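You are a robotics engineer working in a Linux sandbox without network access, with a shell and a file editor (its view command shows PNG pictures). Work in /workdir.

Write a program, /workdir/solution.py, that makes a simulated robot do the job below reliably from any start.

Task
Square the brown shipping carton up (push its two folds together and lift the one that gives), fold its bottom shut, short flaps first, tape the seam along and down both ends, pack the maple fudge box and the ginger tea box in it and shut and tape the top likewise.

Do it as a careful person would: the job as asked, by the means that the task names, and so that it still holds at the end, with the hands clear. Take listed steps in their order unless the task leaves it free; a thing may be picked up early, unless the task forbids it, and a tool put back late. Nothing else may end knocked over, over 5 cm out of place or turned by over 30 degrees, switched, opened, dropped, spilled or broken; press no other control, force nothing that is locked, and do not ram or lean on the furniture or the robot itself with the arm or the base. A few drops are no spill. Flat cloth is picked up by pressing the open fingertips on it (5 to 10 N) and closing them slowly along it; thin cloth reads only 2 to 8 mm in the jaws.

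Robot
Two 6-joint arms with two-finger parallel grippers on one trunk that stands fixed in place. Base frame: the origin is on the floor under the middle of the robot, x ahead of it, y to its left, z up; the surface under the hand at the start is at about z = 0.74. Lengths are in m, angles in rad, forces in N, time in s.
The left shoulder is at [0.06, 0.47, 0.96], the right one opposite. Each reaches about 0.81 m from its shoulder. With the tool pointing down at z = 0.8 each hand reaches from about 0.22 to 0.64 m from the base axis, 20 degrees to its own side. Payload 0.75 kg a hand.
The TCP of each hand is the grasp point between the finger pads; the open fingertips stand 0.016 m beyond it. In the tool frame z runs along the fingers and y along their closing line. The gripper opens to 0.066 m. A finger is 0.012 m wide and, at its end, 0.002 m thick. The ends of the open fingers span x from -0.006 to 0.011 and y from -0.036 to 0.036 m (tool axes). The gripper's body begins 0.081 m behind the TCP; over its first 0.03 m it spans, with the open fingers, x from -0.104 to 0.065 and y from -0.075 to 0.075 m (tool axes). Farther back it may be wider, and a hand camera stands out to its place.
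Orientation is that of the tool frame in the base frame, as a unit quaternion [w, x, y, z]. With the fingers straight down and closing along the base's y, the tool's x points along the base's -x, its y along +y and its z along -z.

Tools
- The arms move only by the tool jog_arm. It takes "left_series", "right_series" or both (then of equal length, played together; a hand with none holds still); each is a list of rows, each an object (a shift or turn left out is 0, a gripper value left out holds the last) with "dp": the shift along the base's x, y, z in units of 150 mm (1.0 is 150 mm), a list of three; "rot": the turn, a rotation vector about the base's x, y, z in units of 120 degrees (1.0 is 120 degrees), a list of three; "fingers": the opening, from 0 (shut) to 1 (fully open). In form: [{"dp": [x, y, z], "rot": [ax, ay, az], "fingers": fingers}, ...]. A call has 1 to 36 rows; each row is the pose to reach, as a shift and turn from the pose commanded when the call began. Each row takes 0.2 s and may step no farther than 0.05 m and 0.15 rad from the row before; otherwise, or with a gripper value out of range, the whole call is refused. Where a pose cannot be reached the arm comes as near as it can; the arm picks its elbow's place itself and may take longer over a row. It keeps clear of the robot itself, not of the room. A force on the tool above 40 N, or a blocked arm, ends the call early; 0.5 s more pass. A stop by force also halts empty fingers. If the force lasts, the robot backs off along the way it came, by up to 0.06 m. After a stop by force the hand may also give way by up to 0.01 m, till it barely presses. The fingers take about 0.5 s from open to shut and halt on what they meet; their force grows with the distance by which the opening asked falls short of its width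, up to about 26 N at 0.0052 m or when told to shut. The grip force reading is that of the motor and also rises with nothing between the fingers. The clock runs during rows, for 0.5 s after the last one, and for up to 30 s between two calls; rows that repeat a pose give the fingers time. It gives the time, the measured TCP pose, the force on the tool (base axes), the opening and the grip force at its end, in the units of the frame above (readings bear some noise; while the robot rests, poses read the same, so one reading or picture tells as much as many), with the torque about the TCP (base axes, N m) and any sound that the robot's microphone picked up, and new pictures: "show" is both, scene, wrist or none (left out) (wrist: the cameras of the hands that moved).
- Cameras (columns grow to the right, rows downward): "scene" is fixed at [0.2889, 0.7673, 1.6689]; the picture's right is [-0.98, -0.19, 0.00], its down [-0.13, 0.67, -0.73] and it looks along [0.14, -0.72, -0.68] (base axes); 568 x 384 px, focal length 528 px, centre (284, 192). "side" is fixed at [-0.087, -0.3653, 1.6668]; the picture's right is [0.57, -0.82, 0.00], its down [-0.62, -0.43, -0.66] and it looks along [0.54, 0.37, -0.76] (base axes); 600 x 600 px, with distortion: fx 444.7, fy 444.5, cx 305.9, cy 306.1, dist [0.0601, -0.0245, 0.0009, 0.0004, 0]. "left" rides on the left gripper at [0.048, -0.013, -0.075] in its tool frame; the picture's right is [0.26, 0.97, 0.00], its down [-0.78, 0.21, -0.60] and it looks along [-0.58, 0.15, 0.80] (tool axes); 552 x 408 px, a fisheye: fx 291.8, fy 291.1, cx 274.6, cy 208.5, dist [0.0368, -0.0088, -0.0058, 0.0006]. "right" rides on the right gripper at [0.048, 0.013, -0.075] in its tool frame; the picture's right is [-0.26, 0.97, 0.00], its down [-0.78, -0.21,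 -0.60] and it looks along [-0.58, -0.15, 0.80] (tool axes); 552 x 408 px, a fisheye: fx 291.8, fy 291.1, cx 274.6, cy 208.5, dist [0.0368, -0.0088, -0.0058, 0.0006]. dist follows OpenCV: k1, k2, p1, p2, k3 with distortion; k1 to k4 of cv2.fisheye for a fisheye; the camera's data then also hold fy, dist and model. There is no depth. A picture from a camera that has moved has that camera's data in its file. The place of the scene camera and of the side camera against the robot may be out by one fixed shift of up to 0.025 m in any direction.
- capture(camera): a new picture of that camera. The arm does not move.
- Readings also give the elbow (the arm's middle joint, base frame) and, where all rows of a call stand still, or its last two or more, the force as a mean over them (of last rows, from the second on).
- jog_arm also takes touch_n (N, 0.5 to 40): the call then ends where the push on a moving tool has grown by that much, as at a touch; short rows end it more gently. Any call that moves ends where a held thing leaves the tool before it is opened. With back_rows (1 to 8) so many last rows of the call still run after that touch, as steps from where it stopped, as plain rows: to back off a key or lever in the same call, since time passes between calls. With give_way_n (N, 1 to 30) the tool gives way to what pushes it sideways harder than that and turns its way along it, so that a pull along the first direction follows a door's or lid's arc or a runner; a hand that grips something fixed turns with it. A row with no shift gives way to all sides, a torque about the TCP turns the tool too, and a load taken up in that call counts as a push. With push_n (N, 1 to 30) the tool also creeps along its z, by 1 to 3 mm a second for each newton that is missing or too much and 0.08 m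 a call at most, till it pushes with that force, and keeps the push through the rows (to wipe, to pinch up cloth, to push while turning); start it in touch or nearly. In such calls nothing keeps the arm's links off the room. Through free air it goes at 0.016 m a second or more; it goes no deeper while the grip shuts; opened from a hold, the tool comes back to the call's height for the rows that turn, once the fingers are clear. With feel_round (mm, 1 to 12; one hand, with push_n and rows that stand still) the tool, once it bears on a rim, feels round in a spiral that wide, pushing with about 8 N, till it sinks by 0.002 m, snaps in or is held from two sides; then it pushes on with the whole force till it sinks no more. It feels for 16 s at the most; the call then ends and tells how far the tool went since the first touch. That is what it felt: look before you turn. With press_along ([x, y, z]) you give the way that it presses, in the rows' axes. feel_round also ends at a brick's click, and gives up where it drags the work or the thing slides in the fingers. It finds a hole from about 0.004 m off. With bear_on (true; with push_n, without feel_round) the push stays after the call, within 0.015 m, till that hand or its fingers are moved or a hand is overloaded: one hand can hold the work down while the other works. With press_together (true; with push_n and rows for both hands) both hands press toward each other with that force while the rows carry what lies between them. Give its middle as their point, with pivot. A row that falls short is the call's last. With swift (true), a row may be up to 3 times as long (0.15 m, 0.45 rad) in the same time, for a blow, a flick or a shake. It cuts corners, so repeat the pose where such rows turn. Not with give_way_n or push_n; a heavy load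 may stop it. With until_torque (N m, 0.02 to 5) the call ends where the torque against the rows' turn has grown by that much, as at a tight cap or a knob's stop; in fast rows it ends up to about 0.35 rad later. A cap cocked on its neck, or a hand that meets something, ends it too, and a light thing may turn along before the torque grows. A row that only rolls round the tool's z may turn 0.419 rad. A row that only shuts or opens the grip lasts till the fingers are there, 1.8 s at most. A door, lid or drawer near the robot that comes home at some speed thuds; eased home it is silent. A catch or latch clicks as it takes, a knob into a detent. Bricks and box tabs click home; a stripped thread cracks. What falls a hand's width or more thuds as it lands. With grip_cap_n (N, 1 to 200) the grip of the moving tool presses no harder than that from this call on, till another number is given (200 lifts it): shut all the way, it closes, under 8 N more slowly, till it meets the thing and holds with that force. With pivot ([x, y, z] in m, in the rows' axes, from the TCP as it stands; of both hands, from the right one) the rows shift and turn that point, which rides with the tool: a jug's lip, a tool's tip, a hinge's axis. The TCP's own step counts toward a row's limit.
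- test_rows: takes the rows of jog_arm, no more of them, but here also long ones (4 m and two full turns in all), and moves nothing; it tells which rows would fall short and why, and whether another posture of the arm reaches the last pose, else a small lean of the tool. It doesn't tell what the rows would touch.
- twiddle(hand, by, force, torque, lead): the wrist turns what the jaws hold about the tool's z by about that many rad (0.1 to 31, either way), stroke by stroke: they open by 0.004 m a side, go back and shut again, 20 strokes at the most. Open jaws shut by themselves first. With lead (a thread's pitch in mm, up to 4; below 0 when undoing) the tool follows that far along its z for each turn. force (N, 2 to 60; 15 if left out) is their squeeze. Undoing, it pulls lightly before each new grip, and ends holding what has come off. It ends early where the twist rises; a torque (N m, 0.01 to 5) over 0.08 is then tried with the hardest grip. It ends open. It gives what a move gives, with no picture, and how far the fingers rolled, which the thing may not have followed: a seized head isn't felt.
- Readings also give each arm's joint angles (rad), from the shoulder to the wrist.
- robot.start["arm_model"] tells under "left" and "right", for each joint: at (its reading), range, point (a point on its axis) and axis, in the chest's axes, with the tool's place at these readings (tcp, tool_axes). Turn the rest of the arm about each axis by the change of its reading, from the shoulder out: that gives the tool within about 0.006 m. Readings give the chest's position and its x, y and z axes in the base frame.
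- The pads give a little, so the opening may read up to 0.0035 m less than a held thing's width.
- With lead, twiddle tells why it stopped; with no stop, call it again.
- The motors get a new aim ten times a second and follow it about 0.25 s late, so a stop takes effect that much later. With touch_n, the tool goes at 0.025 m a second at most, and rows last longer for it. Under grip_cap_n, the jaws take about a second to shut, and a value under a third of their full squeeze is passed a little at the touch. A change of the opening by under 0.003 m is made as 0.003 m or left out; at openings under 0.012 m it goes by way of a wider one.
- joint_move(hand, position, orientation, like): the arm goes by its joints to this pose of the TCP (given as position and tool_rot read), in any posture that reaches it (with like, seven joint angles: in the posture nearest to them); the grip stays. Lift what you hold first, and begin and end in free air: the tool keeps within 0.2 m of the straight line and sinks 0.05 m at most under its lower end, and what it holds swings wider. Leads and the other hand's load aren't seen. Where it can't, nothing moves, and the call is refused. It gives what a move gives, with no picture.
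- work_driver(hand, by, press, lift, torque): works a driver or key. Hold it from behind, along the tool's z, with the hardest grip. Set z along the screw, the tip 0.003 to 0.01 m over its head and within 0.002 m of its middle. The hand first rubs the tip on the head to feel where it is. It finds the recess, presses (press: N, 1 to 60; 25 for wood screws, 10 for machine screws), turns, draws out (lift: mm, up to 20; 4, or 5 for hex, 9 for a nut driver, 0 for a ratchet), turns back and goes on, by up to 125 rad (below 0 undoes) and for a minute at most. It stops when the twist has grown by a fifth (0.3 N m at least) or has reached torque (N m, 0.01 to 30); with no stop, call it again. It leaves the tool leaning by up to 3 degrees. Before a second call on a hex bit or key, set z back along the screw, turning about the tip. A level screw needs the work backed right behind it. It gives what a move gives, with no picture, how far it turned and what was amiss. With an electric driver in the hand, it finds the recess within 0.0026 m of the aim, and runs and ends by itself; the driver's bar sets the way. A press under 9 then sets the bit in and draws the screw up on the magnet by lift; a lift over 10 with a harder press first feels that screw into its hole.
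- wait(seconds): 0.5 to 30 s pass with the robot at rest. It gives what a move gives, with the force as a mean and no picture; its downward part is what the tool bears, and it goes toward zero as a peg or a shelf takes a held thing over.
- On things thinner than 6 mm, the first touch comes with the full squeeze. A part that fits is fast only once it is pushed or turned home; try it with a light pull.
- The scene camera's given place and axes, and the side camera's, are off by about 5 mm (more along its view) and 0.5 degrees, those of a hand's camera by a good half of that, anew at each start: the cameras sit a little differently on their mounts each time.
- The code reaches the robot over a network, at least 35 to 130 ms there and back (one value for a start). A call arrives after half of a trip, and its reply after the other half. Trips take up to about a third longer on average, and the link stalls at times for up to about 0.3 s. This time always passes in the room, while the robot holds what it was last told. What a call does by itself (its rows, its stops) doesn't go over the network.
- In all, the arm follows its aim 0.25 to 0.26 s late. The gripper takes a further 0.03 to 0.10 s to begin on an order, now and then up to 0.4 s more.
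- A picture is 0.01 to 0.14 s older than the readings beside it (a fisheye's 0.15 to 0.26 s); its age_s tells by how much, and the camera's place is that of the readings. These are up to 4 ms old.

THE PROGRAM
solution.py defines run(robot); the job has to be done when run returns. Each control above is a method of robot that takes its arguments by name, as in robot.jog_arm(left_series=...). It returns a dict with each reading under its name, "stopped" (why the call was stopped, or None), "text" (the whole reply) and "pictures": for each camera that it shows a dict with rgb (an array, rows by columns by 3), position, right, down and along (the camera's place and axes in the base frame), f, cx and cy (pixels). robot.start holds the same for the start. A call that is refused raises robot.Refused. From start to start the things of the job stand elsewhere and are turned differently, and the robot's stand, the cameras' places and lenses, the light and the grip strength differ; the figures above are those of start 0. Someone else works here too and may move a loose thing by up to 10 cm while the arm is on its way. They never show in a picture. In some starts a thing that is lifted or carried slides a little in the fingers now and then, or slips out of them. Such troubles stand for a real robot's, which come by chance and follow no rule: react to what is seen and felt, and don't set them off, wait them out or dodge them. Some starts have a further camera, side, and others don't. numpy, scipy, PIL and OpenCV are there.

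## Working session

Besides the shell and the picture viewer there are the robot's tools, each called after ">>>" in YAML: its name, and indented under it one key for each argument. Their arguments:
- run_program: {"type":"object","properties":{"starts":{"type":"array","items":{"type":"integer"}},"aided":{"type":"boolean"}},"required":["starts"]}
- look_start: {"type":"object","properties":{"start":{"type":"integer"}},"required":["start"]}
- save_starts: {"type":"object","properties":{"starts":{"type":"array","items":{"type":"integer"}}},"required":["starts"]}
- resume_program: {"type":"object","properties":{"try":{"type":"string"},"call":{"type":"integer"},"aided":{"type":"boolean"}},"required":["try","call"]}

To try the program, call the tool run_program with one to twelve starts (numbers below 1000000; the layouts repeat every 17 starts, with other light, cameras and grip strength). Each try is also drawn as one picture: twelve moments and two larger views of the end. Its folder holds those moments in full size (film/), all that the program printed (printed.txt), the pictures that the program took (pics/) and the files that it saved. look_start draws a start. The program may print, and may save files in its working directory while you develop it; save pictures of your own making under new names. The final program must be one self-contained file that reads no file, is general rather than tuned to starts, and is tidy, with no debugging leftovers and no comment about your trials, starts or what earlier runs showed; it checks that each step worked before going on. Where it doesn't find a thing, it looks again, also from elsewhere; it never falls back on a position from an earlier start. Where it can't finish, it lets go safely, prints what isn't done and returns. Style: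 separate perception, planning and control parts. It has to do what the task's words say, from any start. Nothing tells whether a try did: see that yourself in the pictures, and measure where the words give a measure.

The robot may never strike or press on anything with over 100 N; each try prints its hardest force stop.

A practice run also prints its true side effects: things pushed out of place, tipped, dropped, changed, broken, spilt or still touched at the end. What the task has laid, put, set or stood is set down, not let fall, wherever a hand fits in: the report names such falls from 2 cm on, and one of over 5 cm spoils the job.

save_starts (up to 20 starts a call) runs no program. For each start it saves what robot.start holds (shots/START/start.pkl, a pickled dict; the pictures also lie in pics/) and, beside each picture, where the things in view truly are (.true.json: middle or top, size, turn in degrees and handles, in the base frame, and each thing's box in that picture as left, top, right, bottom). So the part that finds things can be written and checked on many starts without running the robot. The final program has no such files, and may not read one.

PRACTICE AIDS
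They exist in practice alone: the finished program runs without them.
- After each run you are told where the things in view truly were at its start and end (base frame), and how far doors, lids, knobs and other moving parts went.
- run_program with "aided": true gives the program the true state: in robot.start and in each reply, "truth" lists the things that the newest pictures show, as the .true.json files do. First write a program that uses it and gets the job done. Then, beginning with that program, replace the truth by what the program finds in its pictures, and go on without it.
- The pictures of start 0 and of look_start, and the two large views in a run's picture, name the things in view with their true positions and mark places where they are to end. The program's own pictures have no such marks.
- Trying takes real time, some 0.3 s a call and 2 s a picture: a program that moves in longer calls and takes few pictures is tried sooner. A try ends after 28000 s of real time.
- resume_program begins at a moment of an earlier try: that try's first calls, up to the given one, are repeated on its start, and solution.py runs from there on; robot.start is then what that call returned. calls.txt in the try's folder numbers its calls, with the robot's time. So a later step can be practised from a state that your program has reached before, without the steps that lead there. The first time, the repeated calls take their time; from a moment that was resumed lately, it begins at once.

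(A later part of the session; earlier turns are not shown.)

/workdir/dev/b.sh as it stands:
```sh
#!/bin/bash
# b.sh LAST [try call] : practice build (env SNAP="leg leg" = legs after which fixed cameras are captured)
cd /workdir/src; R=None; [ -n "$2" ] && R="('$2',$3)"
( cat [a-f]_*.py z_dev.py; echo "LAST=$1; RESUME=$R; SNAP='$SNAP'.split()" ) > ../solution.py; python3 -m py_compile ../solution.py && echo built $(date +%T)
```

```bash
cd /workdir; cat src/f_job.py
```

```text
# =====================================================================================
# The job
# =====================================================================================

SEEN = 0.4                                   # least agreement at which a thing counts as found
WORK = Place(0.42, -0.07, 0)                 # the middle of the space that both hands reach well


class Thing:
    """What is known of a thing: its shape, where it was last seen and which hands look at it."""

    def __init__(self, name, shape, hands, guess, turn):
        self.name, self.shape, self.hands, self.place, self.turn = name, shape, hands, guess, turn

    @property
    def middle(self):
        return self.place.at(0, 0, 0.7 * self.shape.spots[:, 2].mean())


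class Job:
    def __init__(self, robot):
        self.rig = Rig(robot)
        both, left_side = ('left', 'right'), WORK.moved(0.04, 0.25)
        self.carton = Thing('carton', FLAT, both, WORK.moved(0.02, -0.1, -90), 45)
        self.tray = Thing('tray', TRAY, ('left',), left_side, 90)
        self.fudge = Thing('maple fudge box', FUDGE, ('left',), left_side, 90)
        self.tea = Thing('ginger tea box', TEA, ('left',), left_side, 90)
        self.gun = Thing('tape gun', GUN, ('right',), WORK.moved(0, -0.45), 60)
        self.leaflet = self.tray_home = None
        self.height, self.flaps = ON_FLAPS, OPEN
        self.slip, self.felt = 0.0, ZERO

    # ---- Looking ----

    def views_of(self, thing, variant=0):
        pose = top_view if len(thing.hands) == 1 else side_view
        return self.rig.look_from(**{hand: pose(hand, thing.middle, variant) for hand in thing.hands})

    def find(self, thing, *shapes):
        """Update the thing's place, searching more widely and from other viewpoints if need be."""
        for variant in range(3):
            views = self.views_of(thing, variant)
            for span, turn, enough in ((0.03, 12, SEEN + 0.15), (0.16 + 0.05 * variant, thing.turn, SEEN)):
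                seen = max((locate(views, shape, thing.place, span, turn) for shape in shapes or [thing.shape]),
                           key=lambda sighting: sighting.score)
                if seen.score > enough:
                    thing.place, thing.shape = seen.place, seen.shape
                    return views
        raise Setback(f'the {thing.name} is not seen as it should be')

    def approach(self, thing, planner, *later):
        """Bring the hands to a plan's start, planning anew if the thing is no longer where it was."""
        for _ in range(3):
            plan, planned = planner(), thing.place
            self.rig.enter(plan, *later)
            views = self.rig.look(*[hand for hand in SHOULDER if getattr(plan['hover'], hand)])
            place = refine(views, thing.shape, planned)
            if place.near(planned, 0.008, 4) and max(agreement(view, thing.shape, place) for view in views) > 0.22:
                return plan
            self.find(thing)
            if thing.place.near(planned, 0.004, 2):
                self.rig.enter(plan, *later)
                return plan
        raise Setback(f'the {thing.name} does not stay in place')

    def pinch(self, plan, hand):
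        self.rig.follow(plan['pinch'])
        if not 0.001 < self.rig.arms[hand].gap < 0.009:
            raise Setback('the fingers closed beside the edge they were to pinch')

    def survey(self):
        """Find the things and calibrate both arms on the flat carton and the tray."""
        rig, marks = self.rig, (self.carton, self.tray)
        for thing, hand in zip(marks, ('right', 'left')):
            for _ in range(2):
                views = rig.look_from(**{hand: top_view(hand, thing.middle)})
                thing.place = locate(views, thing.shape, thing.place, 0.22, thing.turn).place
            rig.swing_to(hand, [side_view(hand, WORK.p)])
        views = []
        for hand, target in (('right', self.carton.middle), ('left', (self.carton.middle + self.tray.middle) / 2)):
            for pose in calibration_views(hand, target) + [side_view(hand, self.carton.middle)]:
                views += rig.look_from(**{hand: pose})
        sightings = {}
        for thing in marks:
            found = [(view, locate([view], thing.shape, thing.place, 0.06, 10)) for view in views]
            sightings[thing.shape] = [(view, seen.place) for view, seen in found if seen.score > 0.3]
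            if len(sightings[thing.shape]) < 3:
                raise Setback(f'the {thing.name} is not seen')
        places = calibrate(list(rig.arms.values()), views, sightings)
        for thing in marks:
            thing.place = places[thing.shape]
        self.find(self.gun)
        behind = WORK.moved(0.24, -0.12, -90)
        views = rig.look_from(right=viewpoint('right', behind.at(0, 0, 0.08), 40, 0.3, 1.3),
                              left=viewpoint('left', behind.at(0, 0, 0.08), -50, 0.4, 1.3))
        self.leaflet = locate(views, LEAFLET, behind, 0.22, 20)

    def room_ahead(self):
        """The x up to which the table is free in front of the leaflet."""
        place, score, _ = self.leaflet
        if score < SEEN:
            return WORK.x + 0.14
        along = np.clip((WORK.y - place.y) / place.u[1] + vec(-0.2, 0.2), -0.21, 0.21)
        return (place.x + along * place.u[0]).min()

    # ---- Making room ----

    def squaring_place(self):
        return Place(min(WORK.x + 0.01, self.room_ahead() - 0.16), max(self.gun.place.y + 0.405, WORK.y - 0.105), -90)

    def slide_tray(self, goal, tolerance):
        for _ in range(3):
            if self.tray.place.near(facing(goal, self.tray.place.yaw), tolerance, 15):
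                return
            plan = self.approach(self.tray, lambda: plan_tray_slide(self.tray.place, facing(goal, self.tray.place.yaw)))
            self.tray_home = self.tray_home or self.tray.place
            self.pinch(plan, 'left')
            self.rig.follow(plan['slide'], plan['leave'])
            self.tray.place = goal
            self.find(self.tray)
        raise Setback('the tray does not slide to its place')

    def clear_tray(self):
        tray = self.tray.place
        half = 0.105 * abs(tray.u[1]) + 0.135 * abs(tray.v[1])
        y = max(self.squaring_place().y + 0.345, WORK.y + 0.3) + half
        if tray.y < y:
            self.slide_tray(Place(WORK.x + 0.04, y, tray.yaw), 0.035)

    def restore_tray(self):
        if self.tray_home:
            self.find(self.tray)
            self.slide_tray(self.tray_home, 0.02)

    def align_carton(self):
        goal = self.squaring_place()
        for _ in range(5):
            self.find(self.carton)
            if self.carton.place.near(goal.moved(-0.01, 0), 0.025, 4):
                return
            plan = self.approach(self.carton, lambda: plan_drag(self.carton.place, goal))
            self.rig.follow(plan['press'], plan['slide'], plan['leave'])
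            self.carton.place = goal
        raise Setback('the flat carton does not slide into reach')

    # ---- Erecting and folding ----

    def square(self):
        rig, carton = self.rig, self.carton
        plan = self.approach(carton, lambda: plan_square(carton.place))
        rig.follow(plan['lower'], plan['touch'], plan['push'])
        if norm(rig.left.pose.p - rig.right.pose.p) < 0.36:
            raise Setback('the fold did not give')
        rig.follow(*[plan[leg] for leg in ('lift', 'ease', 'clear', 'bend', 'leave')])
        carton.shape, carton.place = lying_tube(88), carton.place.moved(-0.075, 0)
        self.find(carton, *[lying_tube(wall) for wall in range(72, 109, 3)])

    def stand(self):
        rig, carton = self.rig, self.carton
        goal = Place(min(self.squaring_place().x, WORK.x - 0.01), WORK.y + 0.01, -90)
        plan = self.approach(carton, lambda: plan_stand(carton.place, carton.shape.wall, goal))
        self.pinch(plan, 'right')
        rig.follow(plan['tip'], plan['leave'])
        self.check_carton(goal, ON_FLAPS, OPEN, carton.shape.wall + np.arange(-6, 7, 2))

    def check_carton(self, place, height, flaps, walls=(90,)):
        """Find the standing carton and measure its upper flaps."""
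        carton = self.carton
        carton.shape, carton.place, self.height = standing_carton(height, flaps), place, height
        views = self.find(carton, *[standing_carton(height, flaps, wall) for wall in walls])
        self.flaps = flap_angles(views, carton.place, height, flaps, carton.shape.wall)
        carton.shape = standing_carton(height, self.flaps, carton.shape.wall)
        carton.place = refine(views, carton.shape, carton.place)
        return views

    def taping_place(self):
        return Place(np.clip(self.room_ahead() - 0.15, WORK.x - 0.02, WORK.x + 0.015), WORK.y - 0.005, -4)

    def fold(self):
        rig, carton, goal = self.rig, self.carton, self.taping_place()
        longs = plan_fold(carton.place, self.height, goal)[1]
        shorts = self.approach(carton, lambda: plan_fold(carton.place, self.height, goal)[0],
                               {name: Leg(right=leg.right) for name, leg in longs.items()})
        longs = plan_fold(carton.place, self.height, goal)[1]
        rig.follow(*list(shorts.values())[1:])
        rig.enter(longs)
        self.pinch(longs, 'left')
        rig.follow(*[longs[leg] for leg in ('near', 'cross', 'far', 'ease', 'slide', 'leave')])
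        self.check_carton(goal, self.height, CREASED)

    # ---- Taping ----

    def take_gun(self):
        rig = self.rig
        self.find(self.gun)
        plan = self.approach(self.gun, lambda: plan_take_gun(self.gun.place),
                             plan_tape(self.carton.place, self.height, GUN_GRASP))
        rig.follow(plan['grasp'])
        if abs(rig.right.gap - 0.0217) > 0.002:
            raise Setback("the tape gun's handle is not in the fingers")
        rig.follow(plan['lift'], plan['hang'])
        self.see_grasp()

    def see_grasp(self):
        self.slip = handle_slip(*self.rig.look('right'))

    def feel_grasp(self):
        """Correct the gun's seat in the fingers from the hand's height while the roller bears on the lid."""
        arm = self.rig.right
        up = GUN_GRASP_AXES @ arm.pose.R[2]
        above = arm.pose.p[2] + up @ (ROLLER - self.grasp) - (TABLE + self.height + LID + 0.012)
        if abs(above) > 0.014 or norm((arm.pose.p - arm.aim.p)[:2]) > 0.011 or arm.gap > 0.0235:
            raise Setback('the roller does not run on the lid')
        self.felt = np.clip(self.felt + up * above, -0.012, 0.012)

    @property
    def grasp(self):
        return GUN_GRASP - self.slip * X + self.felt

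    def roll(self, *legs):
        plan = plan_tape(self.carton.place, self.height, self.grasp)
        return self.rig.follow(*[plan[leg] for leg in legs])

    def close_seam(self):
        self.roll('bring')
        wedge = plan_close_seam(self.carton.place, self.height)
        self.rig.enter(wedge)
        self.rig.follow(wedge['press'])

    def tape(self):
        rig = self.rig
        wedge, steady = plan_close_seam(self.carton.place, self.height), plan_steady(self.carton.place, self.height)
        self.see_grasp()
        self.roll('behind', 'far_press', 'far_wall', 'far_ease')
        self.see_grasp()
        self.roll('far_edge')
        self.feel_grasp()
        self.roll('first_half')
        self.feel_grasp()
        rig.follow(wedge['leave'])
        self.roll('second_half')
        self.feel_grasp()
        rig.enter(steady)
        rig.follow(steady['press'])
        self.roll('near_edge', 'near_press', 'near_wall', 'near_ease', 'tear', 'leave')
        rig.follow(steady['leave'])
        self.see_grasp()

    def return_gun(self):
        self.rig.follow(*plan_return_gun(self.gun.place, self.grasp - self.felt).values())
        self.check_carton(self.carton.place, self.height, SHUT)

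    # ---- Turning and packing ----

    def turn_over(self):
        carton = self.carton
        plan = self.approach(carton, lambda: plan_turn_over(carton.place, carton.place))
        self.rig.follow(*list(plan.values())[1:])
        self.check_carton(carton.place, ON_BOTTOM, OPEN)

    def swing(self):
        carton, goal = self.carton, WORK.moved(-0.02, 0.09, -90)
        plan = self.approach(carton, lambda: plan_swing(carton.place, self.height, goal))
        self.rig.follow(plan['pinch'], plan['slide'], plan['leave'])
        self.check_carton(goal, self.height, OPEN)

    def pack(self, box, side):
        rig = self.rig
        box.place = self.tray.place
        self.find(box)
        plan = self.approach(box, lambda: plan_pack(box.place, box.shape, self.carton.place, side))
        rig.follow(plan['lower'])
        rig.follow(plan['grasp'], grip_cap_n=10)
        rig.follow(plan['lift'], plan['carry'])
        rig.look('left')
        rig.follow(plan['stand'])
        rig.follow(plan['leave'], grip_cap_n=200)
        self.check_carton(self.carton.place, ON_BOTTOM, OPEN)

    def steps(self):
        taping = [self.fold, self.take_gun, self.close_seam, self.tape, self.return_gun]
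        return [self.survey, self.clear_tray, self.align_carton, self.square, self.stand, *taping, self.turn_over,
                self.swing, lambda: self.pack(self.fudge, 1), lambda: self.pack(self.tea, -1), *taping, self.restore_tray]
```

```bash
cd /workdir/dev; SNAP="far_press near_wall" ./b.sh 99; ls ../runs | tail -5; sed -n 8,22p ../src/b_see.py; nproc; free -g | head -2
```

```text
built 20:11:32
061_start4
062_start0
062_start10
062_start13
062_start3
Edges = namedtuple('Edges', 'points tangents dark part')
Matches = namedtuple('Matches', 'points pixels normals weights')
Sighting = namedtuple('Sighting', 'place score shape')

STAND = Block(vec(-0.1, 0, 0.81), vec(0.305, 0.75, 0.02))
FINGER_RIM = np.array([(0.0202, 0.0235, -0.0385), (0.0090, 0.0002, 0.0160),
                       (-0.0012, 0.0000, 0.0160), (-0.0260, 0.0064, -0.0600)])
TIP = FINGER_RIM[1:3].mean(0)
KNUCKLE = np.array([(x, y, z) for x, z in ((0.018, -0.04), (0.025, -0.049), (0.025, -0.075)) for y in (0.005, 0.028)])
COLOURS = {  # hue range (degrees), least saturation, greatest saturation, least value
    'green': (75, 175, 0.12, 1.0, 0.1), 'purple': (245, 320, 0.15, 1.0, 0.1),
    'orange': (12, 38, 0.45, 1.0, 0.4), 'red': (-25, 11, 0.25, 1.0, 0.25),
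    'brown': (10, 48, 0.15, 0.8, 0.08), 'white': (0, 360, 0.0, 0.27, 0.2)}


2
               total        used        free      shared  buff/cache   available
Mem:               3           0           3           0           0           3
```

>>> run_program:
  starts: [0,1,3,5,6,10,12,13]
  aided: true

```text
start 0: the program ran to its end; ended at 314 s after 162 calls; force stops 0; side effects: parcel tray was pushed out of place; parcel left bottom is still touched; parcel right bottom is still touched; picture: runs/063_start0/film.png
truly, at the start (base frame, m): brown shipping carton middle [0.501, -0.223, 0.742], turned -74.0 degrees; maple fudge box middle [0.574, 0.091, 0.78], turned -149.0 degrees; brown shipping carton inside top [0.458, -0.235, 0.818], turned -74.0 degrees; ginger tea box middle [0.514, 0.192, 0.779], turned -149.0 degrees; brown shipping carton left bottom flap middle [0.41, -0.212, 0.748], turned to 0.0 degrees (shut 90.0, open 0.0); brown shipping carton front bottom flap middle [0.416, -0.247, 0.742], turned to 0.0 degrees (shut 90.0, open 0.0); brown shipping carton back bottom flap middle [0.457, -0.391, 0.751], turned to 0.0 degrees (shut 90.0, open 0.0); brown shipping carton left wall middle [0.492, -0.189, 0.748], turned to 2.0 degrees (shut 90.0, open 0.0); brown shipping carton back wall middle [0.542, -0.367, 0.751], turned to 178.0 degrees (shut 90.0, open 0.0); brown shipping carton left top flap middle [0.574, -0.166, 0.748], turned to 0.0 degrees (shut 90.0, open 0.0); brown shipping carton front top flap middle [0.587, -0.199, 0.742], turned to 0.0 degrees (shut 90.0, open 0.0); brown shipping carton back top flap middle [0.628, -0.343, 0.751], turned to 0.0 degrees (shut 90.0, open 0.0); red tape gun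 middle [0.493, -0.568, 0.769], turned -5.0 degrees
truly, at the end (base frame, m): brown shipping carton middle [0.345, -0.027, 0.866], turned -94.0 degrees; maple fudge box middle [0.496, 0.333, 0.78], turned -148.0 degrees; brown shipping carton inside top [0.421, -0.032, 0.911], turned -94.0 degrees; ginger tea box middle [0.434, 0.433, 0.779], turned -148.0 degrees; brown shipping carton back bottom flap middle [0.499, -0.039, 0.955], turned to -1.4 degrees (shut 90.0, open 0.0); brown shipping carton back wall middle [0.498, -0.039, 0.866], turned to 90.7 degrees (shut 90.0, open 0.0); brown shipping carton right bottom flap middle [0.417, -0.108, 0.906], turned to 100.9 degrees (shut 90.0, open 0.0); brown shipping carton left bottom flap middle [0.426, 0.04, 0.91], turned to 95.1 degrees (shut 90.0, open 0.0); brown shipping carton front bottom flap middle [0.344, -0.027, 0.955], turned to -1.4 degrees (shut 90.0, open 0.0); brown shipping carton left wall middle [0.429, 0.078, 0.866], turned to 89.3 degrees (shut 90.0, open 0.0); brown shipping carton right wall middle [0.414, -0.145, 0.866], turned to 89.3 degrees (shut 90.0, open 0.0); brown shipping carton back top flap middle [0.498, -0.039, 0.778], turned to 0.4 degrees (shut 90.0, open 0.0); brown shipping carton front top flap middle [0.345, -0.028, 0.778], turned to 1.0 degrees (shut 90.0, open 0.0); brown shipping carton right top flap middle [0.414, -0.145, 0.782], turned to 0.3 degrees (shut 90.0, open 0.0); brown shipping carton left top flap middle [0.429, 0.078, 0.782], turned to 0.0 degrees (shut 90.0, open 0.0); treat tray middle [0.463, 0.386, 0.745], turned -148.0 degrees
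truly, parts that move: brown shipping carton left bottom flap turns from 90 (shut) to 0 (open) degrees: 0 at the start, 0 to 98.5 on the way, 95.1 at the end; brown shipping carton front bottom flap turns from 90 (shut) to 0 (open) degrees: 0 at the start, -1.4 to 0.6 on the way, -1.4 at the end; brown shipping carton back bottom flap turns from 90 (shut) to 0 (open) degrees: 0 at the start, -3.4 to 0.1 on the way, -1.4 at the end; brown shipping carton left wall turns from 90 (shut) to 0 (open) degrees: 2 at the start, 2 to 135 on the way, 89.3 at the end; brown shipping carton back wall turns from 90 (shut) to 0 (open) degrees: 178 at the start, 45 to 178 on the way, 90.7 at the end; brown shipping carton left top flap turns from 90 (shut) to 0 (open) degrees: 0 at the start, 0 to 0 on the way, 0 at the end; brown shipping carton front top flap turns from 90 (shut) to 0 (open) degrees: 0 at the start, 0 to 12.4 on the way, 1 at the end; brown shipping carton back top flap turns from 90 (shut) to 0 (open) degrees: 0 at the start, -0.4 to 0.5 on the way, 0.4 at the end

start 1: the program ran to its end; ended at 366 s after 200 calls; force stops 0; side effects: parcel tray was pushed out of place; parcel gun is still touched; picture: runs/063_start1/film.png
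truly, at the start (base frame, m): brown shipping carton middle [0.511, -0.21, 0.742], turned -94.0 degrees; maple fudge box middle [0.469, 0.084, 0.78], turned 132.0 degrees; brown shipping carton inside top [0.466, -0.206, 0.818], turned -94.0 degrees; ginger tea box middle [0.556, 0.162, 0.779], turned 132.0 degrees; brown shipping carton front bottom flap middle [0.422, -0.203, 0.742], turned to 0.0 degrees (shut 90.0, open 0.0); brown shipping carton left bottom flap middle [0.429, -0.168, 0.748], turned to 0.0 degrees (shut 90.0, open 0.0); brown shipping carton back bottom flap middle [0.411, -0.352, 0.751], turned to 0.0 degrees (shut 90.0, open 0.0); brown shipping carton left wall middle [0.514, -0.175, 0.748], turned to 2.0 degrees (shut 90.0, open 0.0); brown shipping carton back wall middle [0.499, -0.359, 0.751], turned to 178.0 degrees (shut 90.0, open 0.0); brown shipping carton right bottom flap middle [0.412, -0.388, 0.744], turned to -0.0 degrees (shut 90.0, open 0.0); brown shipping carton right wall middle [0.496, -0.394, 0.744], turned to 2.0 degrees (shut 90.0, open 0.0); brown shipping carton left top flap middle [0.598, -0.181, 0.748], turned to 0.0 degrees (shut 90.0, open 0.0); brown shipping carton front top flap middle [0.599, -0.217, 0.742], turned to 0.0 degrees (shut 90.0, open 0.0); brown shipping carton back top flap middle [0.588, -0.366, 0.751], turned to 0.0 degrees (shut 90.0, open 0.0); brown shipping carton right top flap middle [0.581, -0.401, 0.744], turned to -0.0 degrees (shut 90.0, open 0.0); treat tray middle [0.515, 0.125, 0.745], turned 132.0 degrees
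truly, at the end (base frame, m): brown shipping carton middle [0.42, -0.146, 0.866], turned -3.0 degrees; maple fudge box middle [0.41, 0.347, 0.78], turned 129.0 degrees; brown shipping carton inside top [0.424, -0.069, 0.911], turned -3.0 degrees; ginger tea box middle [0.5, 0.421, 0.779], turned 129.0 degrees; red tape gun middle [0.481, -0.69, 0.86], turned -2.0 degrees; brown shipping carton back bottom flap middle [0.433, -0.019, 0.945], turned to 43.4 degrees (shut 90.0, open 0.0); brown shipping carton back wall middle [0.434, 0.007, 0.866], turned to 92.4 degrees (shut 90.0, open 0.0); brown shipping carton left bottom flap middle [0.353, -0.067, 0.914], turned to 88.4 degrees (shut 90.0, open 0.0); brown shipping carton left wall middle [0.315, -0.063, 0.866], turned to 87.6 degrees (shut 90.0, open 0.0); brown shipping carton front bottom flap middle [0.421, -0.121, 0.946], turned to 41.0 degrees (shut 90.0, open 0.0); brown shipping carton right bottom flap middle [0.5, -0.072, 0.914], turned to 88.5 degrees (shut 90.0, open 0.0); brown shipping carton back top flap middle [0.434, 0.007, 0.778], turned to -0.3 degrees (shut 90.0, open 0.0); brown shipping carton left top flap middle [0.315, -0.063, 0.782], turned to 0.0 degrees (shut 90.0, open 0.0); treat tray middle [0.458, 0.386, 0.745], turned 129.0 degrees
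truly, parts that move: brown shipping carton front bottom flap turns from 90 (shut) to 0 (open) degrees: 0 at the start, 0 to 72 on the way, 41 at the end; brown shipping carton left bottom flap turns from 90 (shut) to 0 (open) degrees: 0 at the start, 0 to 97.2 on the way, 88.4 at the end; brown shipping carton back bottom flap turns from 90 (shut) to 0 (open) degrees: 0 at the start, -4.9 to 75.8 on the way, 43.4 at the end; brown shipping carton left wall turns from 90 (shut) to 0 (open) degrees: 2 at the start, 2 to 135 on the way, 87.6 at the end; brown shipping carton back wall turns from 90 (shut) to 0 (open) degrees: 178 at the start, 45 to 178 on the way, 92.4 at the end; brown shipping carton right bottom flap turns from 90 (shut) to 0 (open) degrees: -0 at the start, -0 to 105.6 on the way, 88.5 at the end; brown shipping carton right wall turns from 90 (shut) to 0 (open) degrees: 2 at the start, 2 to 135 on the way, 87.6 at the end; brown shipping carton left top flap turns from 90 (shut) to 0 (open) degrees: 0 at the start, 0 to 0 on the way, 0 at the end

start 3: the program ran to its end; ended at 315 s after 174 calls; force stops 0; side effects: parcel tray was pushed out of place; picture: runs/063_start3/film.png
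truly, at the start (base frame, m): brown shipping carton middle [0.32, -0.175, 0.742], turned -90.0 degrees; maple fudge box middle [0.318, 0.099, 0.78], turned 122.0 degrees; brown shipping carton inside top [0.275, -0.175, 0.818], turned -90.0 degrees; ginger tea box middle [0.418, 0.161, 0.779], turned 122.0 degrees; treat tray middle [0.371, 0.132, 0.745], turned 122.0 degrees; brown shipping carton back top flap middle [0.409, -0.325, 0.751], turned to 0.0 degrees (shut 90.0, open 0.0); brown shipping carton back wall middle [0.32, -0.325, 0.751], turned to 178.0 degrees (shut 90.0, open 0.0); brown shipping carton front top flap middle [0.409, -0.175, 0.742], turned to 0.0 degrees (shut 90.0, open 0.0); brown shipping carton left top flap middle [0.405, -0.14, 0.748], turned to 0.0 degrees (shut 90.0, open 0.0); brown shipping carton left wall middle [0.32, -0.14, 0.748], turned to 2.0 degrees (shut 90.0, open 0.0); brown shipping carton right top flap middle [0.405, -0.36, 0.744], turned to -0.0 degrees (shut 90.0, open 0.0); brown shipping carton back bottom flap middle [0.231, -0.325, 0.751], turned to 0.0 degrees (shut 90.0, open 0.0); brown shipping carton front bottom flap middle [0.231, -0.175, 0.742], turned to 0.0 degrees (shut 90.0, open 0.0); brown shipping carton left bottom flap middle [0.235, -0.14, 0.748], turned to 0.0 degrees (shut 90.0, open 0.0); carton leaflet middle [0.66, -0.25, 0.873], turned -90.0 degrees; red tape gun middle [0.36, -0.57, 0.769], turned 0.0 degrees
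truly, at the end (base frame, m): brown shipping carton middle [0.419, -0.143, 0.866], turned -3.0 degrees; maple fudge box middle [0.4, 0.344, 0.78], turned 118.0 degrees; brown shipping carton inside top [0.423, -0.067, 0.911], turned -3.0 degrees; ginger tea box middle [0.504, 0.399, 0.779], turned 118.0 degrees; red tape gun middle [0.386, -0.534, 0.769], turned -11.0 degrees; brown shipping carton back bottom flap middle [0.426, -0.017, 0.944], turned to 46.0 degrees (shut 90.0, open 0.0); brown shipping carton back wall middle [0.427, 0.01, 0.866], turned to 90.3 degrees (shut 90.0, open 0.0); brown shipping carton left bottom flap middle [0.35, -0.063, 0.916], turned to 86.4 degrees (shut 90.0, open 0.0); brown shipping carton left wall middle [0.311, -0.061, 0.866], turned to 89.7 degrees (shut 90.0, open 0.0); brown shipping carton right bottom flap middle [0.497, -0.07, 0.915], turned to 86.8 degrees (shut 90.0, open 0.0); brown shipping carton front bottom flap middle [0.42, -0.118, 0.946], turned to 41.8 degrees (shut 90.0, open 0.0); brown shipping carton back top flap middle [0.427, 0.01, 0.778], turned to 0.1 degrees (shut 90.0, open 0.0); brown shipping carton right wall middle [0.535, -0.072, 0.866], turned to 89.7 degrees (shut 90.0, open 0.0); brown shipping carton left top flap middle [0.312, -0.061, 0.782], turned to 0.3 degrees (shut 90.0, open 0.0); treat tray middle [0.455, 0.374, 0.745], turned 118.0 degrees
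truly, parts that move: brown shipping carton back top flap turns from 90 (shut) to 0 (open) degrees: 0 at the start, -1.3 to 1.6 on the way, 0.1 at the end; brown shipping carton back wall turns from 90 (shut) to 0 (open) degrees: 178 at the start, 45 to 178 on the way, 90.3 at the end; brown shipping carton front top flap turns from 90 (shut) to 0 (open) degrees: 0 at the start, 0 to 3 on the way, 1.6 at the end; brown shipping carton left top flap turns from 90 (shut) to 0 (open) degrees: 0 at the start, 0 to 0.3 on the way, 0.3 at the end; brown shipping carton left wall turns from 90 (shut) to 0 (open) degrees: 2 at the start, 2 to 135 on the way, 89.7 at the end; brown shipping carton right top flap turns from 90 (shut) to 0 (open) degrees: -0 at the start, -0 to -0 on the way, 0 at the end; brown shipping carton back bottom flap turns from 90 (shut) to 0 (open) degrees: 0 at the start, -5.5 to 83.6 on the way, 46 at the end; brown shipping carton front bottom flap turns from 90 (shut) to 0 (open) degrees: 0 at the start, 0 to 73.6 on the way, 41.8 at the end

start 5: the program ran to its end; ended at 79 s after 65 calls; force stops 0; side effects: none; picture: runs/063_start5/film.png
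truly, at the start (base frame, m): brown shipping carton middle [0.472, -0.147, 0.742], turned -69.0 degrees; maple fudge box middle [0.526, 0.177, 0.78], turned 64.0 degrees; brown shipping carton inside top [0.431, -0.164, 0.818], turned -69.0 degrees; ginger tea box middle [0.631, 0.126, 0.779], turned 64.0 degrees; brown shipping carton front bottom flap middle [0.39, -0.18, 0.742], turned to 0.0 degrees (shut 90.0, open 0.0); brown shipping carton back bottom flap middle [0.444, -0.319, 0.751], turned to 0.0 degrees (shut 90.0, open 0.0); brown shipping carton left bottom flap middle [0.38, -0.145, 0.748], turned to 0.0 degrees (shut 90.0, open 0.0); brown shipping carton right bottom flap middle [0.461, -0.351, 0.744], turned to -0.0 degrees (shut 90.0, open 0.0); brown shipping carton back wall middle [0.527, -0.287, 0.751], turned to 178.0 degrees (shut 90.0, open 0.0); brown shipping carton left wall middle [0.46, -0.115, 0.748], turned to 2.0 degrees (shut 90.0, open 0.0); brown shipping carton right wall middle [0.54, -0.32, 0.744], turned to 2.0 degrees (shut 90.0, open 0.0); brown shipping carton front top flap middle [0.555, -0.115, 0.742], turned to 0.0 degrees (shut 90.0, open 0.0); brown shipping carton left top flap middle [0.539, -0.084, 0.748], turned to 0.0 degrees (shut 90.0, open 0.0); brown shipping carton back top flap middle [0.61, -0.255, 0.751], turned to 0.0 degrees (shut 90.0, open 0.0); brown shipping carton right top flap middle [0.619, -0.289, 0.744], turned to -0.0 degrees (shut 90.0, open 0.0); red tape gun middle [0.509, -0.546, 0.769], turned -24.0 degrees
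truly, at the end (base frame, m): brown shipping carton middle [0.472, -0.147, 0.742], turned -69.0 degrees; maple fudge box middle [0.526, 0.177, 0.78], turned 64.0 degrees; brown shipping carton inside top [0.431, -0.164, 0.818], turned -69.0 degrees; ginger tea box middle [0.631, 0.126, 0.779], turned 64.0 degrees; treat tray middle [0.582, 0.15, 0.745], turned 64.0 degrees; brown shipping carton left top flap middle [0.539, -0.084, 0.748], turned to 0.0 degrees (shut 90.0, open 0.0); brown shipping carton front top flap middle [0.555, -0.115, 0.742], turned to 0.0 degrees (shut 90.0, open 0.0); brown shipping carton back bottom flap middle [0.444, -0.319, 0.751], turned to 0.0 degrees (shut 90.0, open 0.0); brown shipping carton right bottom flap middle [0.461, -0.351, 0.744], turned to -0.0 degrees (shut 90.0, open 0.0); brown shipping carton front bottom flap middle [0.39, -0.18, 0.742], turned to 0.0 degrees (shut 90.0, open 0.0); brown shipping carton left bottom flap middle [0.38, -0.145, 0.748], turned to 0.0 degrees (shut 90.0, open 0.0); brown shipping carton back wall middle [0.527, -0.287, 0.751], turned to 178.0 degrees (shut 90.0, open 0.0); brown shipping carton left wall middle [0.46, -0.115, 0.748], turned to 2.0 degrees (shut 90.0, open 0.0); brown shipping carton right wall middle [0.54, -0.32, 0.744], turned to 2.0 degrees (shut 90.0, open 0.0); brown shipping carton back top flap middle [0.61, -0.255, 0.751], turned to 0.0 degrees (shut 90.0, open 0.0); brown shipping carton right top flap middle [0.619, -0.289, 0.744], turned to -0.0 degrees (shut 90.0, open 0.0)
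truly, parts that move: brown shipping carton front bottom flap turns from 90 (shut) to 0 (open) degrees: 0 at the start, 0 to 0 on the way, 0 at the end; brown shipping carton back bottom flap turns from 90 (shut) to 0 (open) degrees: 0 at the start, 0 to 0 on the way, 0 at the end; brown shipping carton left bottom flap turns from 90 (shut) to 0 (open) degrees: 0 at the start, 0 to 0 on the way, 0 at the end; brown shipping carton right bottom flap turns from 90 (shut) to 0 (open) degrees: -0 at the start, -0 to -0 on the way, -0 at the end; brown shipping carton back wall turns from 90 (shut) to 0 (open) degrees: 178 at the start, 178 to 178 on the way, 178 at the end; brown shipping carton left wall turns from 90 (shut) to 0 (open) degrees: 2 at the start, 2 to 2 on the way, 2 at the end; brown shipping carton right wall turns from 90 (shut) to 0 (open) degrees: 2 at the start, 2 to 2 on the way, 2 at the end; brown shipping carton front top flap turns from 90 (shut) to 0 (open) degrees: 0 at the start, 0 to 0 on the way, 0 at the end

start 6: the program ran to its end; ended at 268 s after 149 calls; force stops 0; side effects: parcel tray was pushed out of place; parcel front bottom is still touched; parcel left bottom is still touched; picture: runs/063_start6/film.png
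truly, at the start (base frame, m): brown shipping carton middle [0.309, -0.077, 0.742], turned -67.0 degrees; maple fudge box middle [0.327, 0.27, 0.78], turned 8.0 degrees; brown shipping carton inside top [0.268, -0.094, 0.818], turned -67.0 degrees; ginger tea box middle [0.343, 0.154, 0.779], turned 8.0 degrees; treat tray middle [0.335, 0.209, 0.745], turned 8.0 degrees; brown shipping carton left wall middle [0.295, -0.045, 0.748], turned to 2.0 degrees (shut 90.0, open 0.0); brown shipping carton back wall middle [0.368, -0.215, 0.751], turned to 178.0 degrees (shut 90.0, open 0.0); brown shipping carton left top flap middle [0.373, -0.011, 0.748], turned to 0.0 degrees (shut 90.0, open 0.0); brown shipping carton front top flap middle [0.39, -0.042, 0.742], turned to 0.0 degrees (shut 90.0, open 0.0); brown shipping carton left bottom flap middle [0.217, -0.078, 0.748], turned to 0.0 degrees (shut 90.0, open 0.0); brown shipping carton front bottom flap middle [0.227, -0.112, 0.742], turned to 0.0 degrees (shut 90.0, open 0.0); brown shipping carton back top flap middle [0.449, -0.18, 0.751], turned to 0.0 degrees (shut 90.0, open 0.0); brown shipping carton back bottom flap middle [0.286, -0.25, 0.751], turned to 0.0 degrees (shut 90.0, open 0.0); carton leaflet middle [0.681, -0.116, 0.873], turned -100.0 degrees; red tape gun middle [0.338, -0.449, 0.769], turned -1.0 degrees
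truly, at the end (base frame, m): brown shipping carton middle [0.379, 0.037, 0.864], turned -48.0 degrees; maple fudge box middle [0.454, 0.485, 0.78], turned 6.0 degrees; brown shipping carton inside top [0.435, 0.088, 0.91], turned -48.0 degrees; ginger tea box middle [0.464, 0.373, 0.779], turned 2.0 degrees; brown shipping carton front bottom flap middle [0.368, 0.027, 0.95], turned to -20.3 degrees (shut 90.0, open 0.0); brown shipping carton left bottom flap middle [0.382, 0.115, 0.945], turned to 27.7 degrees (shut 90.0, open 0.0); brown shipping carton right bottom flap middle [0.527, -0.032, 0.95], turned to 4.4 degrees (shut 90.0, open 0.0); brown shipping carton right wall middle [0.529, -0.033, 0.865], turned to 56.7 degrees (shut 90.0, open 0.0); brown shipping carton left wall middle [0.38, 0.133, 0.865], turned to 56.7 degrees (shut 90.0, open 0.0); brown shipping carton back bottom flap middle [0.529, 0.062, 0.955], turned to -1.4 degrees (shut 90.0, open 0.0); brown shipping carton back wall middle [0.53, 0.063, 0.866], turned to 123.3 degrees (shut 90.0, open 0.0); brown shipping carton right top flap middle [0.53, -0.032, 0.78], turned to -0.0 degrees (shut 90.0, open 0.0); brown shipping carton front top flap middle [0.371, 0.03, 0.776], turned to -18.5 degrees (shut 90.0, open 0.0); brown shipping carton back top flap middle [0.53, 0.064, 0.778], turned to 1.9 degrees (shut 90.0, open 0.0); brown shipping carton left top flap middle [0.382, 0.134, 0.78], turned to 0.3 degrees (shut 90.0, open 0.0); carton leaflet middle [0.683, -0.117, 0.873], turned -100.0 degrees
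truly, parts that move: brown shipping carton left wall turns from 90 (shut) to 0 (open) degrees: 2 at the start, 2 to 135 on the way, 56.7 at the end; brown shipping carton back wall turns from 90 (shut) to 0 (open) degrees: 178 at the start, 45 to 178 on the way, 123.3 at the end; brown shipping carton left top flap turns from 90 (shut) to 0 (open) degrees: 0 at the start, 0 to 0.3 on the way, 0.3 at the end; brown shipping carton front top flap turns from 90 (shut) to 0 (open) degrees: 0 at the start, -18.5 to 1.5 on the way, -18.5 at the end; brown shipping carton left bottom flap turns from 90 (shut) to 0 (open) degrees: 0 at the start, 0 to 27.7 on the way, 27.7 at the end; brown shipping carton front bottom flap turns from 90 (shut) to 0 (open) degrees: 0 at the start, -20.3 to 0.2 on the way, -20.3 at the end; brown shipping carton back top flap turns from 90 (shut) to 0 (open) degrees: 0 at the start, 0 to 6.8 on the way, 1.9 at the end; brown shipping carton back bottom flap turns from 90 (shut) to 0 (open) degrees: 0 at the start, -11 to 0.2 on the way, -1.4 at the end

start 10: the program ran to its end; ended at 386 s after 211 calls; force stops 0; side effects: parcel tray was pushed out of place; parcel back bottom is still touched; parcel front bottom is still touched; parcel gun is still touched; picture: runs/063_start10/film.png
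truly, at the start (base frame, m): brown shipping carton middle [0.43, -0.226, 0.742], turned -114.0 degrees; maple fudge box middle [0.549, 0.086, 0.78], turned -76.0 degrees; brown shipping carton inside top [0.389, -0.209, 0.818], turned -114.0 degrees; ginger tea box middle [0.435, 0.058, 0.779], turned -76.0 degrees; brown shipping carton back wall middle [0.37, -0.364, 0.751], turned to 178.0 degrees (shut 90.0, open 0.0); brown shipping carton back bottom flap middle [0.289, -0.328, 0.751], turned to 0.0 degrees (shut 90.0, open 0.0); brown shipping carton back top flap middle [0.452, -0.399, 0.751], turned to 0.0 degrees (shut 90.0, open 0.0); brown shipping carton left wall middle [0.444, -0.194, 0.748], turned to 2.0 degrees (shut 90.0, open 0.0); brown shipping carton front bottom flap middle [0.349, -0.191, 0.742], turned to 0.0 degrees (shut 90.0, open 0.0); brown shipping carton front top flap middle [0.511, -0.262, 0.742], turned to 0.0 degrees (shut 90.0, open 0.0); brown shipping carton left bottom flap middle [0.366, -0.16, 0.748], turned to 0.0 degrees (shut 90.0, open 0.0); brown shipping carton left top flap middle [0.522, -0.228, 0.748], turned to 0.0 degrees (shut 90.0, open 0.0); red tape gun middle [0.434, -0.577, 0.769], turned 4.0 degrees; carton leaflet middle [0.744, -0.366, 0.873], turned -92.0 degrees
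truly, at the end (base frame, m): brown shipping carton middle [0.434, -0.145, 0.866], turned -2.0 degrees; maple fudge box middle [0.522, 0.364, 0.78], turned -79.0 degrees; brown shipping carton inside top [0.437, -0.068, 0.911], turned -2.0 degrees; ginger tea box middle [0.408, 0.342, 0.779], turned -79.0 degrees; brown shipping carton left bottom flap middle [0.363, -0.065, 0.913], turned to 90.0 degrees (shut 90.0, open 0.0); brown shipping carton left wall middle [0.325, -0.063, 0.866], turned to 89.8 degrees (shut 90.0, open 0.0); red tape gun middle [0.573, -0.082, 1.06], turned -9.0 degrees; brown shipping carton front bottom flap middle [0.435, -0.107, 0.917], turned to 90.3 degrees (shut 90.0, open 0.0); brown shipping carton back bottom flap middle [0.439, -0.029, 0.917], turned to 90.3 degrees (shut 90.0, open 0.0); brown shipping carton back wall middle [0.44, 0.009, 0.866], turned to 90.2 degrees (shut 90.0, open 0.0); brown shipping carton right bottom flap middle [0.511, -0.071, 0.913], turned to 90.0 degrees (shut 90.0, open 0.0); brown shipping carton left top flap middle [0.325, -0.064, 0.781], turned to 0.0 degrees (shut 90.0, open 0.0); brown shipping carton front top flap middle [0.434, -0.145, 0.778], turned to -0.1 degrees (shut 90.0, open 0.0); brown shipping carton back top flap middle [0.44, 0.006, 0.778], turned to 3.8 degrees (shut 90.0, open 0.0); brown shipping carton right wall middle [0.549, -0.072, 0.866], turned to 89.8 degrees (shut 90.0, open 0.0); carton leaflet middle [0.744, -0.366, 0.873], turned -92.0 degrees
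truly, parts that move: brown shipping carton back wall turns from 90 (shut) to 0 (open) degrees: 178 at the start, 45 to 178 on the way, 90.2 at the end; brown shipping carton back bottom flap turns from 90 (shut) to 0 (open) degrees: 0 at the start, -4.9 to 90.3 on the way, 90.3 at the end; brown shipping carton back top flap turns from 90 (shut) to 0 (open) degrees: 0 at the start, -1.5 to 3.8 on the way, 3.8 at the end; brown shipping carton left wall turns from 90 (shut) to 0 (open) degrees: 2 at the start, 2 to 135 on the way, 89.8 at the end; brown shipping carton front bottom flap turns from 90 (shut) to 0 (open) degrees: 0 at the start, 0 to 90.3 on the way, 90.3 at the end; brown shipping carton front top flap turns from 90 (shut) to 0 (open) degrees: 0 at the start, -0.1 to 3.5 on the way, -0.1 at the end; brown shipping carton left bottom flap turns from 90 (shut) to 0 (open) degrees: 0 at the start, 0 to 96.9 on the way, 90 at the end; brown shipping carton left top flap turns from 90 (shut) to 0 (open) degrees: 0 at the start, 0 to 0 on the way, 0 at the end

start 12: the program ran to its end; ended at 275 s after 144 calls; force stops 1, the hardest at 40 N; side effects: parcel tray was pushed out of place; parcel right bottom is still touched; parcel left bottom is still touched; picture: runs/063_start12/film.png
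truly, at the start (base frame, m): brown shipping carton middle [0.316, -0.072, 0.742], turned -73.0 degrees; maple fudge box middle [0.459, 0.309, 0.78], turned 21.0 degrees; brown shipping carton inside top [0.273, -0.086, 0.818], turned -73.0 degrees; ginger tea box middle [0.501, 0.199, 0.779], turned 21.0 degrees; treat tray middle [0.481, 0.251, 0.745], turned 21.0 degrees; brown shipping carton left bottom flap middle [0.224, -0.064, 0.748], turned to 0.0 degrees (shut 90.0, open 0.0); brown shipping carton front bottom flap middle [0.231, -0.099, 0.742], turned to 0.0 degrees (shut 90.0, open 0.0); brown shipping carton left wall middle [0.305, -0.039, 0.748], turned to 2.0 degrees (shut 90.0, open 0.0); brown shipping carton left top flap middle [0.386, -0.014, 0.748], turned to 0.0 degrees (shut 90.0, open 0.0); brown shipping carton back bottom flap middle [0.276, -0.242, 0.751], turned to 0.0 degrees (shut 90.0, open 0.0); brown shipping carton back wall middle [0.361, -0.215, 0.751], turned to 178.0 degrees (shut 90.0, open 0.0); brown shipping carton front top flap middle [0.401, -0.046, 0.742], turned to 0.0 degrees (shut 90.0, open 0.0); brown shipping carton right bottom flap middle [0.29, -0.274, 0.744], turned to -0.0 degrees (shut 90.0, open 0.0); brown shipping carton right wall middle [0.371, -0.249, 0.744], turned to 2.0 degrees (shut 90.0, open 0.0); brown shipping carton back top flap middle [0.445, -0.189, 0.751], turned to 0.0 degrees (shut 90.0, open 0.0); brown shipping carton right top flap middle [0.452, -0.224, 0.744], turned to -0.0 degrees (shut 90.0, open 0.0)
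truly, at the end (base frame, m): brown shipping carton middle [0.337, -0.034, 0.875], turned -79.0 degrees; maple fudge box middle [0.445, 0.532, 0.78], turned 23.0 degrees; brown shipping carton inside top [0.415, -0.019, 0.914], turned -79.0 degrees; ginger tea box middle [0.49, 0.424, 0.779], turned 23.0 degrees; brown shipping carton right bottom flap middle [0.443, -0.125, 0.937], turned to 56.2 degrees (shut 90.0, open 0.0); brown shipping carton back bottom flap middle [0.511, -0.056, 0.948], turned to -28.1 degrees (shut 90.0, open 0.0); brown shipping carton left bottom flap middle [0.397, 0.061, 0.955], turned to 3.9 degrees (shut 90.0, open 0.0); brown shipping carton left wall middle [0.392, 0.063, 0.87], turned to 68.6 degrees (shut 90.0, open 0.0); brown shipping carton back wall middle [0.488, -0.06, 0.865], turned to 111.4 degrees (shut 90.0, open 0.0); brown shipping carton right wall middle [0.433, -0.157, 0.87], turned to 68.6 degrees (shut 90.0, open 0.0); brown shipping carton front bottom flap middle [0.342, -0.033, 0.964], turned to -1.2 degrees (shut 90.0, open 0.0); brown shipping carton left top flap middle [0.386, 0.061, 0.785], turned to 0.3 degrees (shut 90.0, open 0.0); brown shipping carton back top flap middle [0.477, -0.063, 0.777], turned to 7.9 degrees (shut 90.0, open 0.0); brown shipping carton right top flap middle [0.427, -0.159, 0.785], turned to -1.3 degrees (shut 90.0, open 0.0); brown shipping carton front top flap middle [0.33, -0.035, 0.787], turned to -1.3 degrees (shut 90.0, open 0.0); carton leaflet middle [0.692, -0.205, 0.873], turned -88.0 degrees
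truly, parts that move: brown shipping carton left bottom flap turns from 90 (shut) to 0 (open) degrees: 0 at the start, 0 to 7.4 on the way, 3.9 at the end; brown shipping carton front bottom flap turns from 90 (shut) to 0 (open) degrees: 0 at the start, -1.2 to 0.2 on the way, -1.2 at the end; brown shipping carton left wall turns from 90 (shut) to 0 (open) degrees: 2 at the start, 2 to 135 on the way, 68.6 at the end; brown shipping carton left top flap turns from 90 (shut) to 0 (open) degrees: 0 at the start, 0 to 0.3 on the way, 0.3 at the end; brown shipping carton back bottom flap turns from 90 (shut) to 0 (open) degrees: 0 at the start, -32.5 to 0.4 on the way, -28.1 at the end; brown shipping carton back wall turns from 90 (shut) to 0 (open) degrees: 178 at the start, 45 to 178 on the way, 111.4 at the end; brown shipping carton front top flap turns from 90 (shut) to 0 (open) degrees: 0 at the start, -1.3 to 1.4 on the way, -1.3 at the end; brown shipping carton right bottom flap turns from 90 (shut) to 0 (open) degrees: -0 at the start, -0 to 56.2 on the way, 56.2 at the end

start 13: the program ran to its end; ended at 381 s after 209 calls; force stops 0; side effects: parcel tray was pushed out of place; parcel back bottom is still touched; parcel front bottom is still touched; parcel gun is still touched; picture: runs/063_start13/film.png
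truly, at the start (base frame, m): maple fudge box middle [0.535, 0.144, 0.78], turned -147.0 degrees; brown shipping carton inside top [0.386, -0.143, 0.818], turned -59.0 degrees; ginger tea box middle [0.471, 0.242, 0.779], turned -147.0 degrees; brown shipping carton left bottom flap middle [0.334, -0.134, 0.748], turned to 0.0 degrees (shut 90.0, open 0.0); brown shipping carton front bottom flap middle [0.348, -0.166, 0.742], turned to 0.0 degrees (shut 90.0, open 0.0); brown shipping carton left wall middle [0.407, -0.09, 0.748], turned to 2.0 degrees (shut 90.0, open 0.0); brown shipping carton left top flap middle [0.48, -0.047, 0.748], turned to 0.0 degrees (shut 90.0, open 0.0); brown shipping carton back bottom flap middle [0.425, -0.295, 0.751], turned to 0.0 degrees (shut 90.0, open 0.0); brown shipping carton front top flap middle [0.501, -0.075, 0.742], turned to 0.0 degrees (shut 90.0, open 0.0); brown shipping carton back wall middle [0.502, -0.249, 0.751], turned to 178.0 degrees (shut 90.0, open 0.0); brown shipping carton right bottom flap middle [0.447, -0.323, 0.744], turned to -0.0 degrees (shut 90.0, open 0.0)
truly, at the end (base frame, m): brown shipping carton middle [0.425, -0.148, 0.866], turned -4.0 degrees; maple fudge box middle [0.492, 0.338, 0.78], turned -147.0 degrees; ginger tea box middle [0.428, 0.436, 0.779], turned -147.0 degrees; brown shipping carton left bottom flap middle [0.357, -0.067, 0.913], turned to 90.0 degrees (shut 90.0, open 0.0); brown shipping carton left wall middle [0.319, -0.065, 0.866], turned to 89.8 degrees (shut 90.0, open 0.0); red tape gun middle [0.533, -0.096, 1.054], turned -2.0 degrees; brown shipping carton front bottom flap middle [0.428, -0.11, 0.917], turned to 90.3 degrees (shut 90.0, open 0.0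); brown shipping carton back bottom flap middle [0.433, -0.033, 0.917], turned to 90.3 degrees (shut 90.0, open 0.0); brown shipping carton back wall middle [0.435, 0.005, 0.866], turned to 90.3 degrees (shut 90.0, open 0.0); brown shipping carton right bottom flap middle [0.504, -0.076, 0.913], turned to 90.0 degrees (shut 90.0, open 0.0); brown shipping carton left top flap middle [0.319, -0.065, 0.781], turned to 0.0 degrees (shut 90.0, open 0.0); brown shipping carton front top flap middle [0.426, -0.147, 0.778], turned to 1.9 degrees (shut 90.0, open 0.0); brown shipping carton back top flap middle [0.435, 0.005, 0.778], turned to 0.3 degrees (shut 90.0, open 0.0); brown shipping carton right wall middle [0.542, -0.079, 0.867], turned to 89.8 degrees (shut 90.0, open 0.0); brown shipping carton right top flap middle [0.542, -0.079, 0.782], turned to -0.0 degrees (shut 90.0, open 0.0); carton leaflet middle [0.82, -0.102, 0.873], turned -80.0 degrees
truly, parts that move: brown shipping carton left bottom flap turns from 90 (shut) to 0 (open) degrees: 0 at the start, 0 to 97.7 on the way, 90 at the end; brown shipping carton front bottom flap turns from 90 (shut) to 0 (open) degrees: 0 at the start, -0.6 to 90.3 on the way, 90.3 at the end; brown shipping carton left wall turns from 90 (shut) to 0 (open) degrees: 2 at the start, 2 to 135 on the way, 89.8 at the end; brown shipping carton left top flap turns from 90 (shut) to 0 (open) degrees: 0 at the start, 0 to 0 on the way, 0 at the end; brown shipping carton back bottom flap turns from 90 (shut) to 0 (open) degrees: 0 at the start, -6 to 90.3 on the way, 90.3 at the end; brown shipping carton front top flap turns from 90 (shut) to 0 (open) degrees: 0 at the start, 0 to 3.1 on the way, 1.9 at the end; brown shipping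 carton back wall turns from 90 (shut) to 0 (open) degrees: 178 at the start, 45 to 178 on the way, 90.3 at the end; brown shipping carton right bottom flap turns from 90 (shut) to 0 (open) degrees: -0 at the start, -0 to 102.5 on the way, 90 at the end
```

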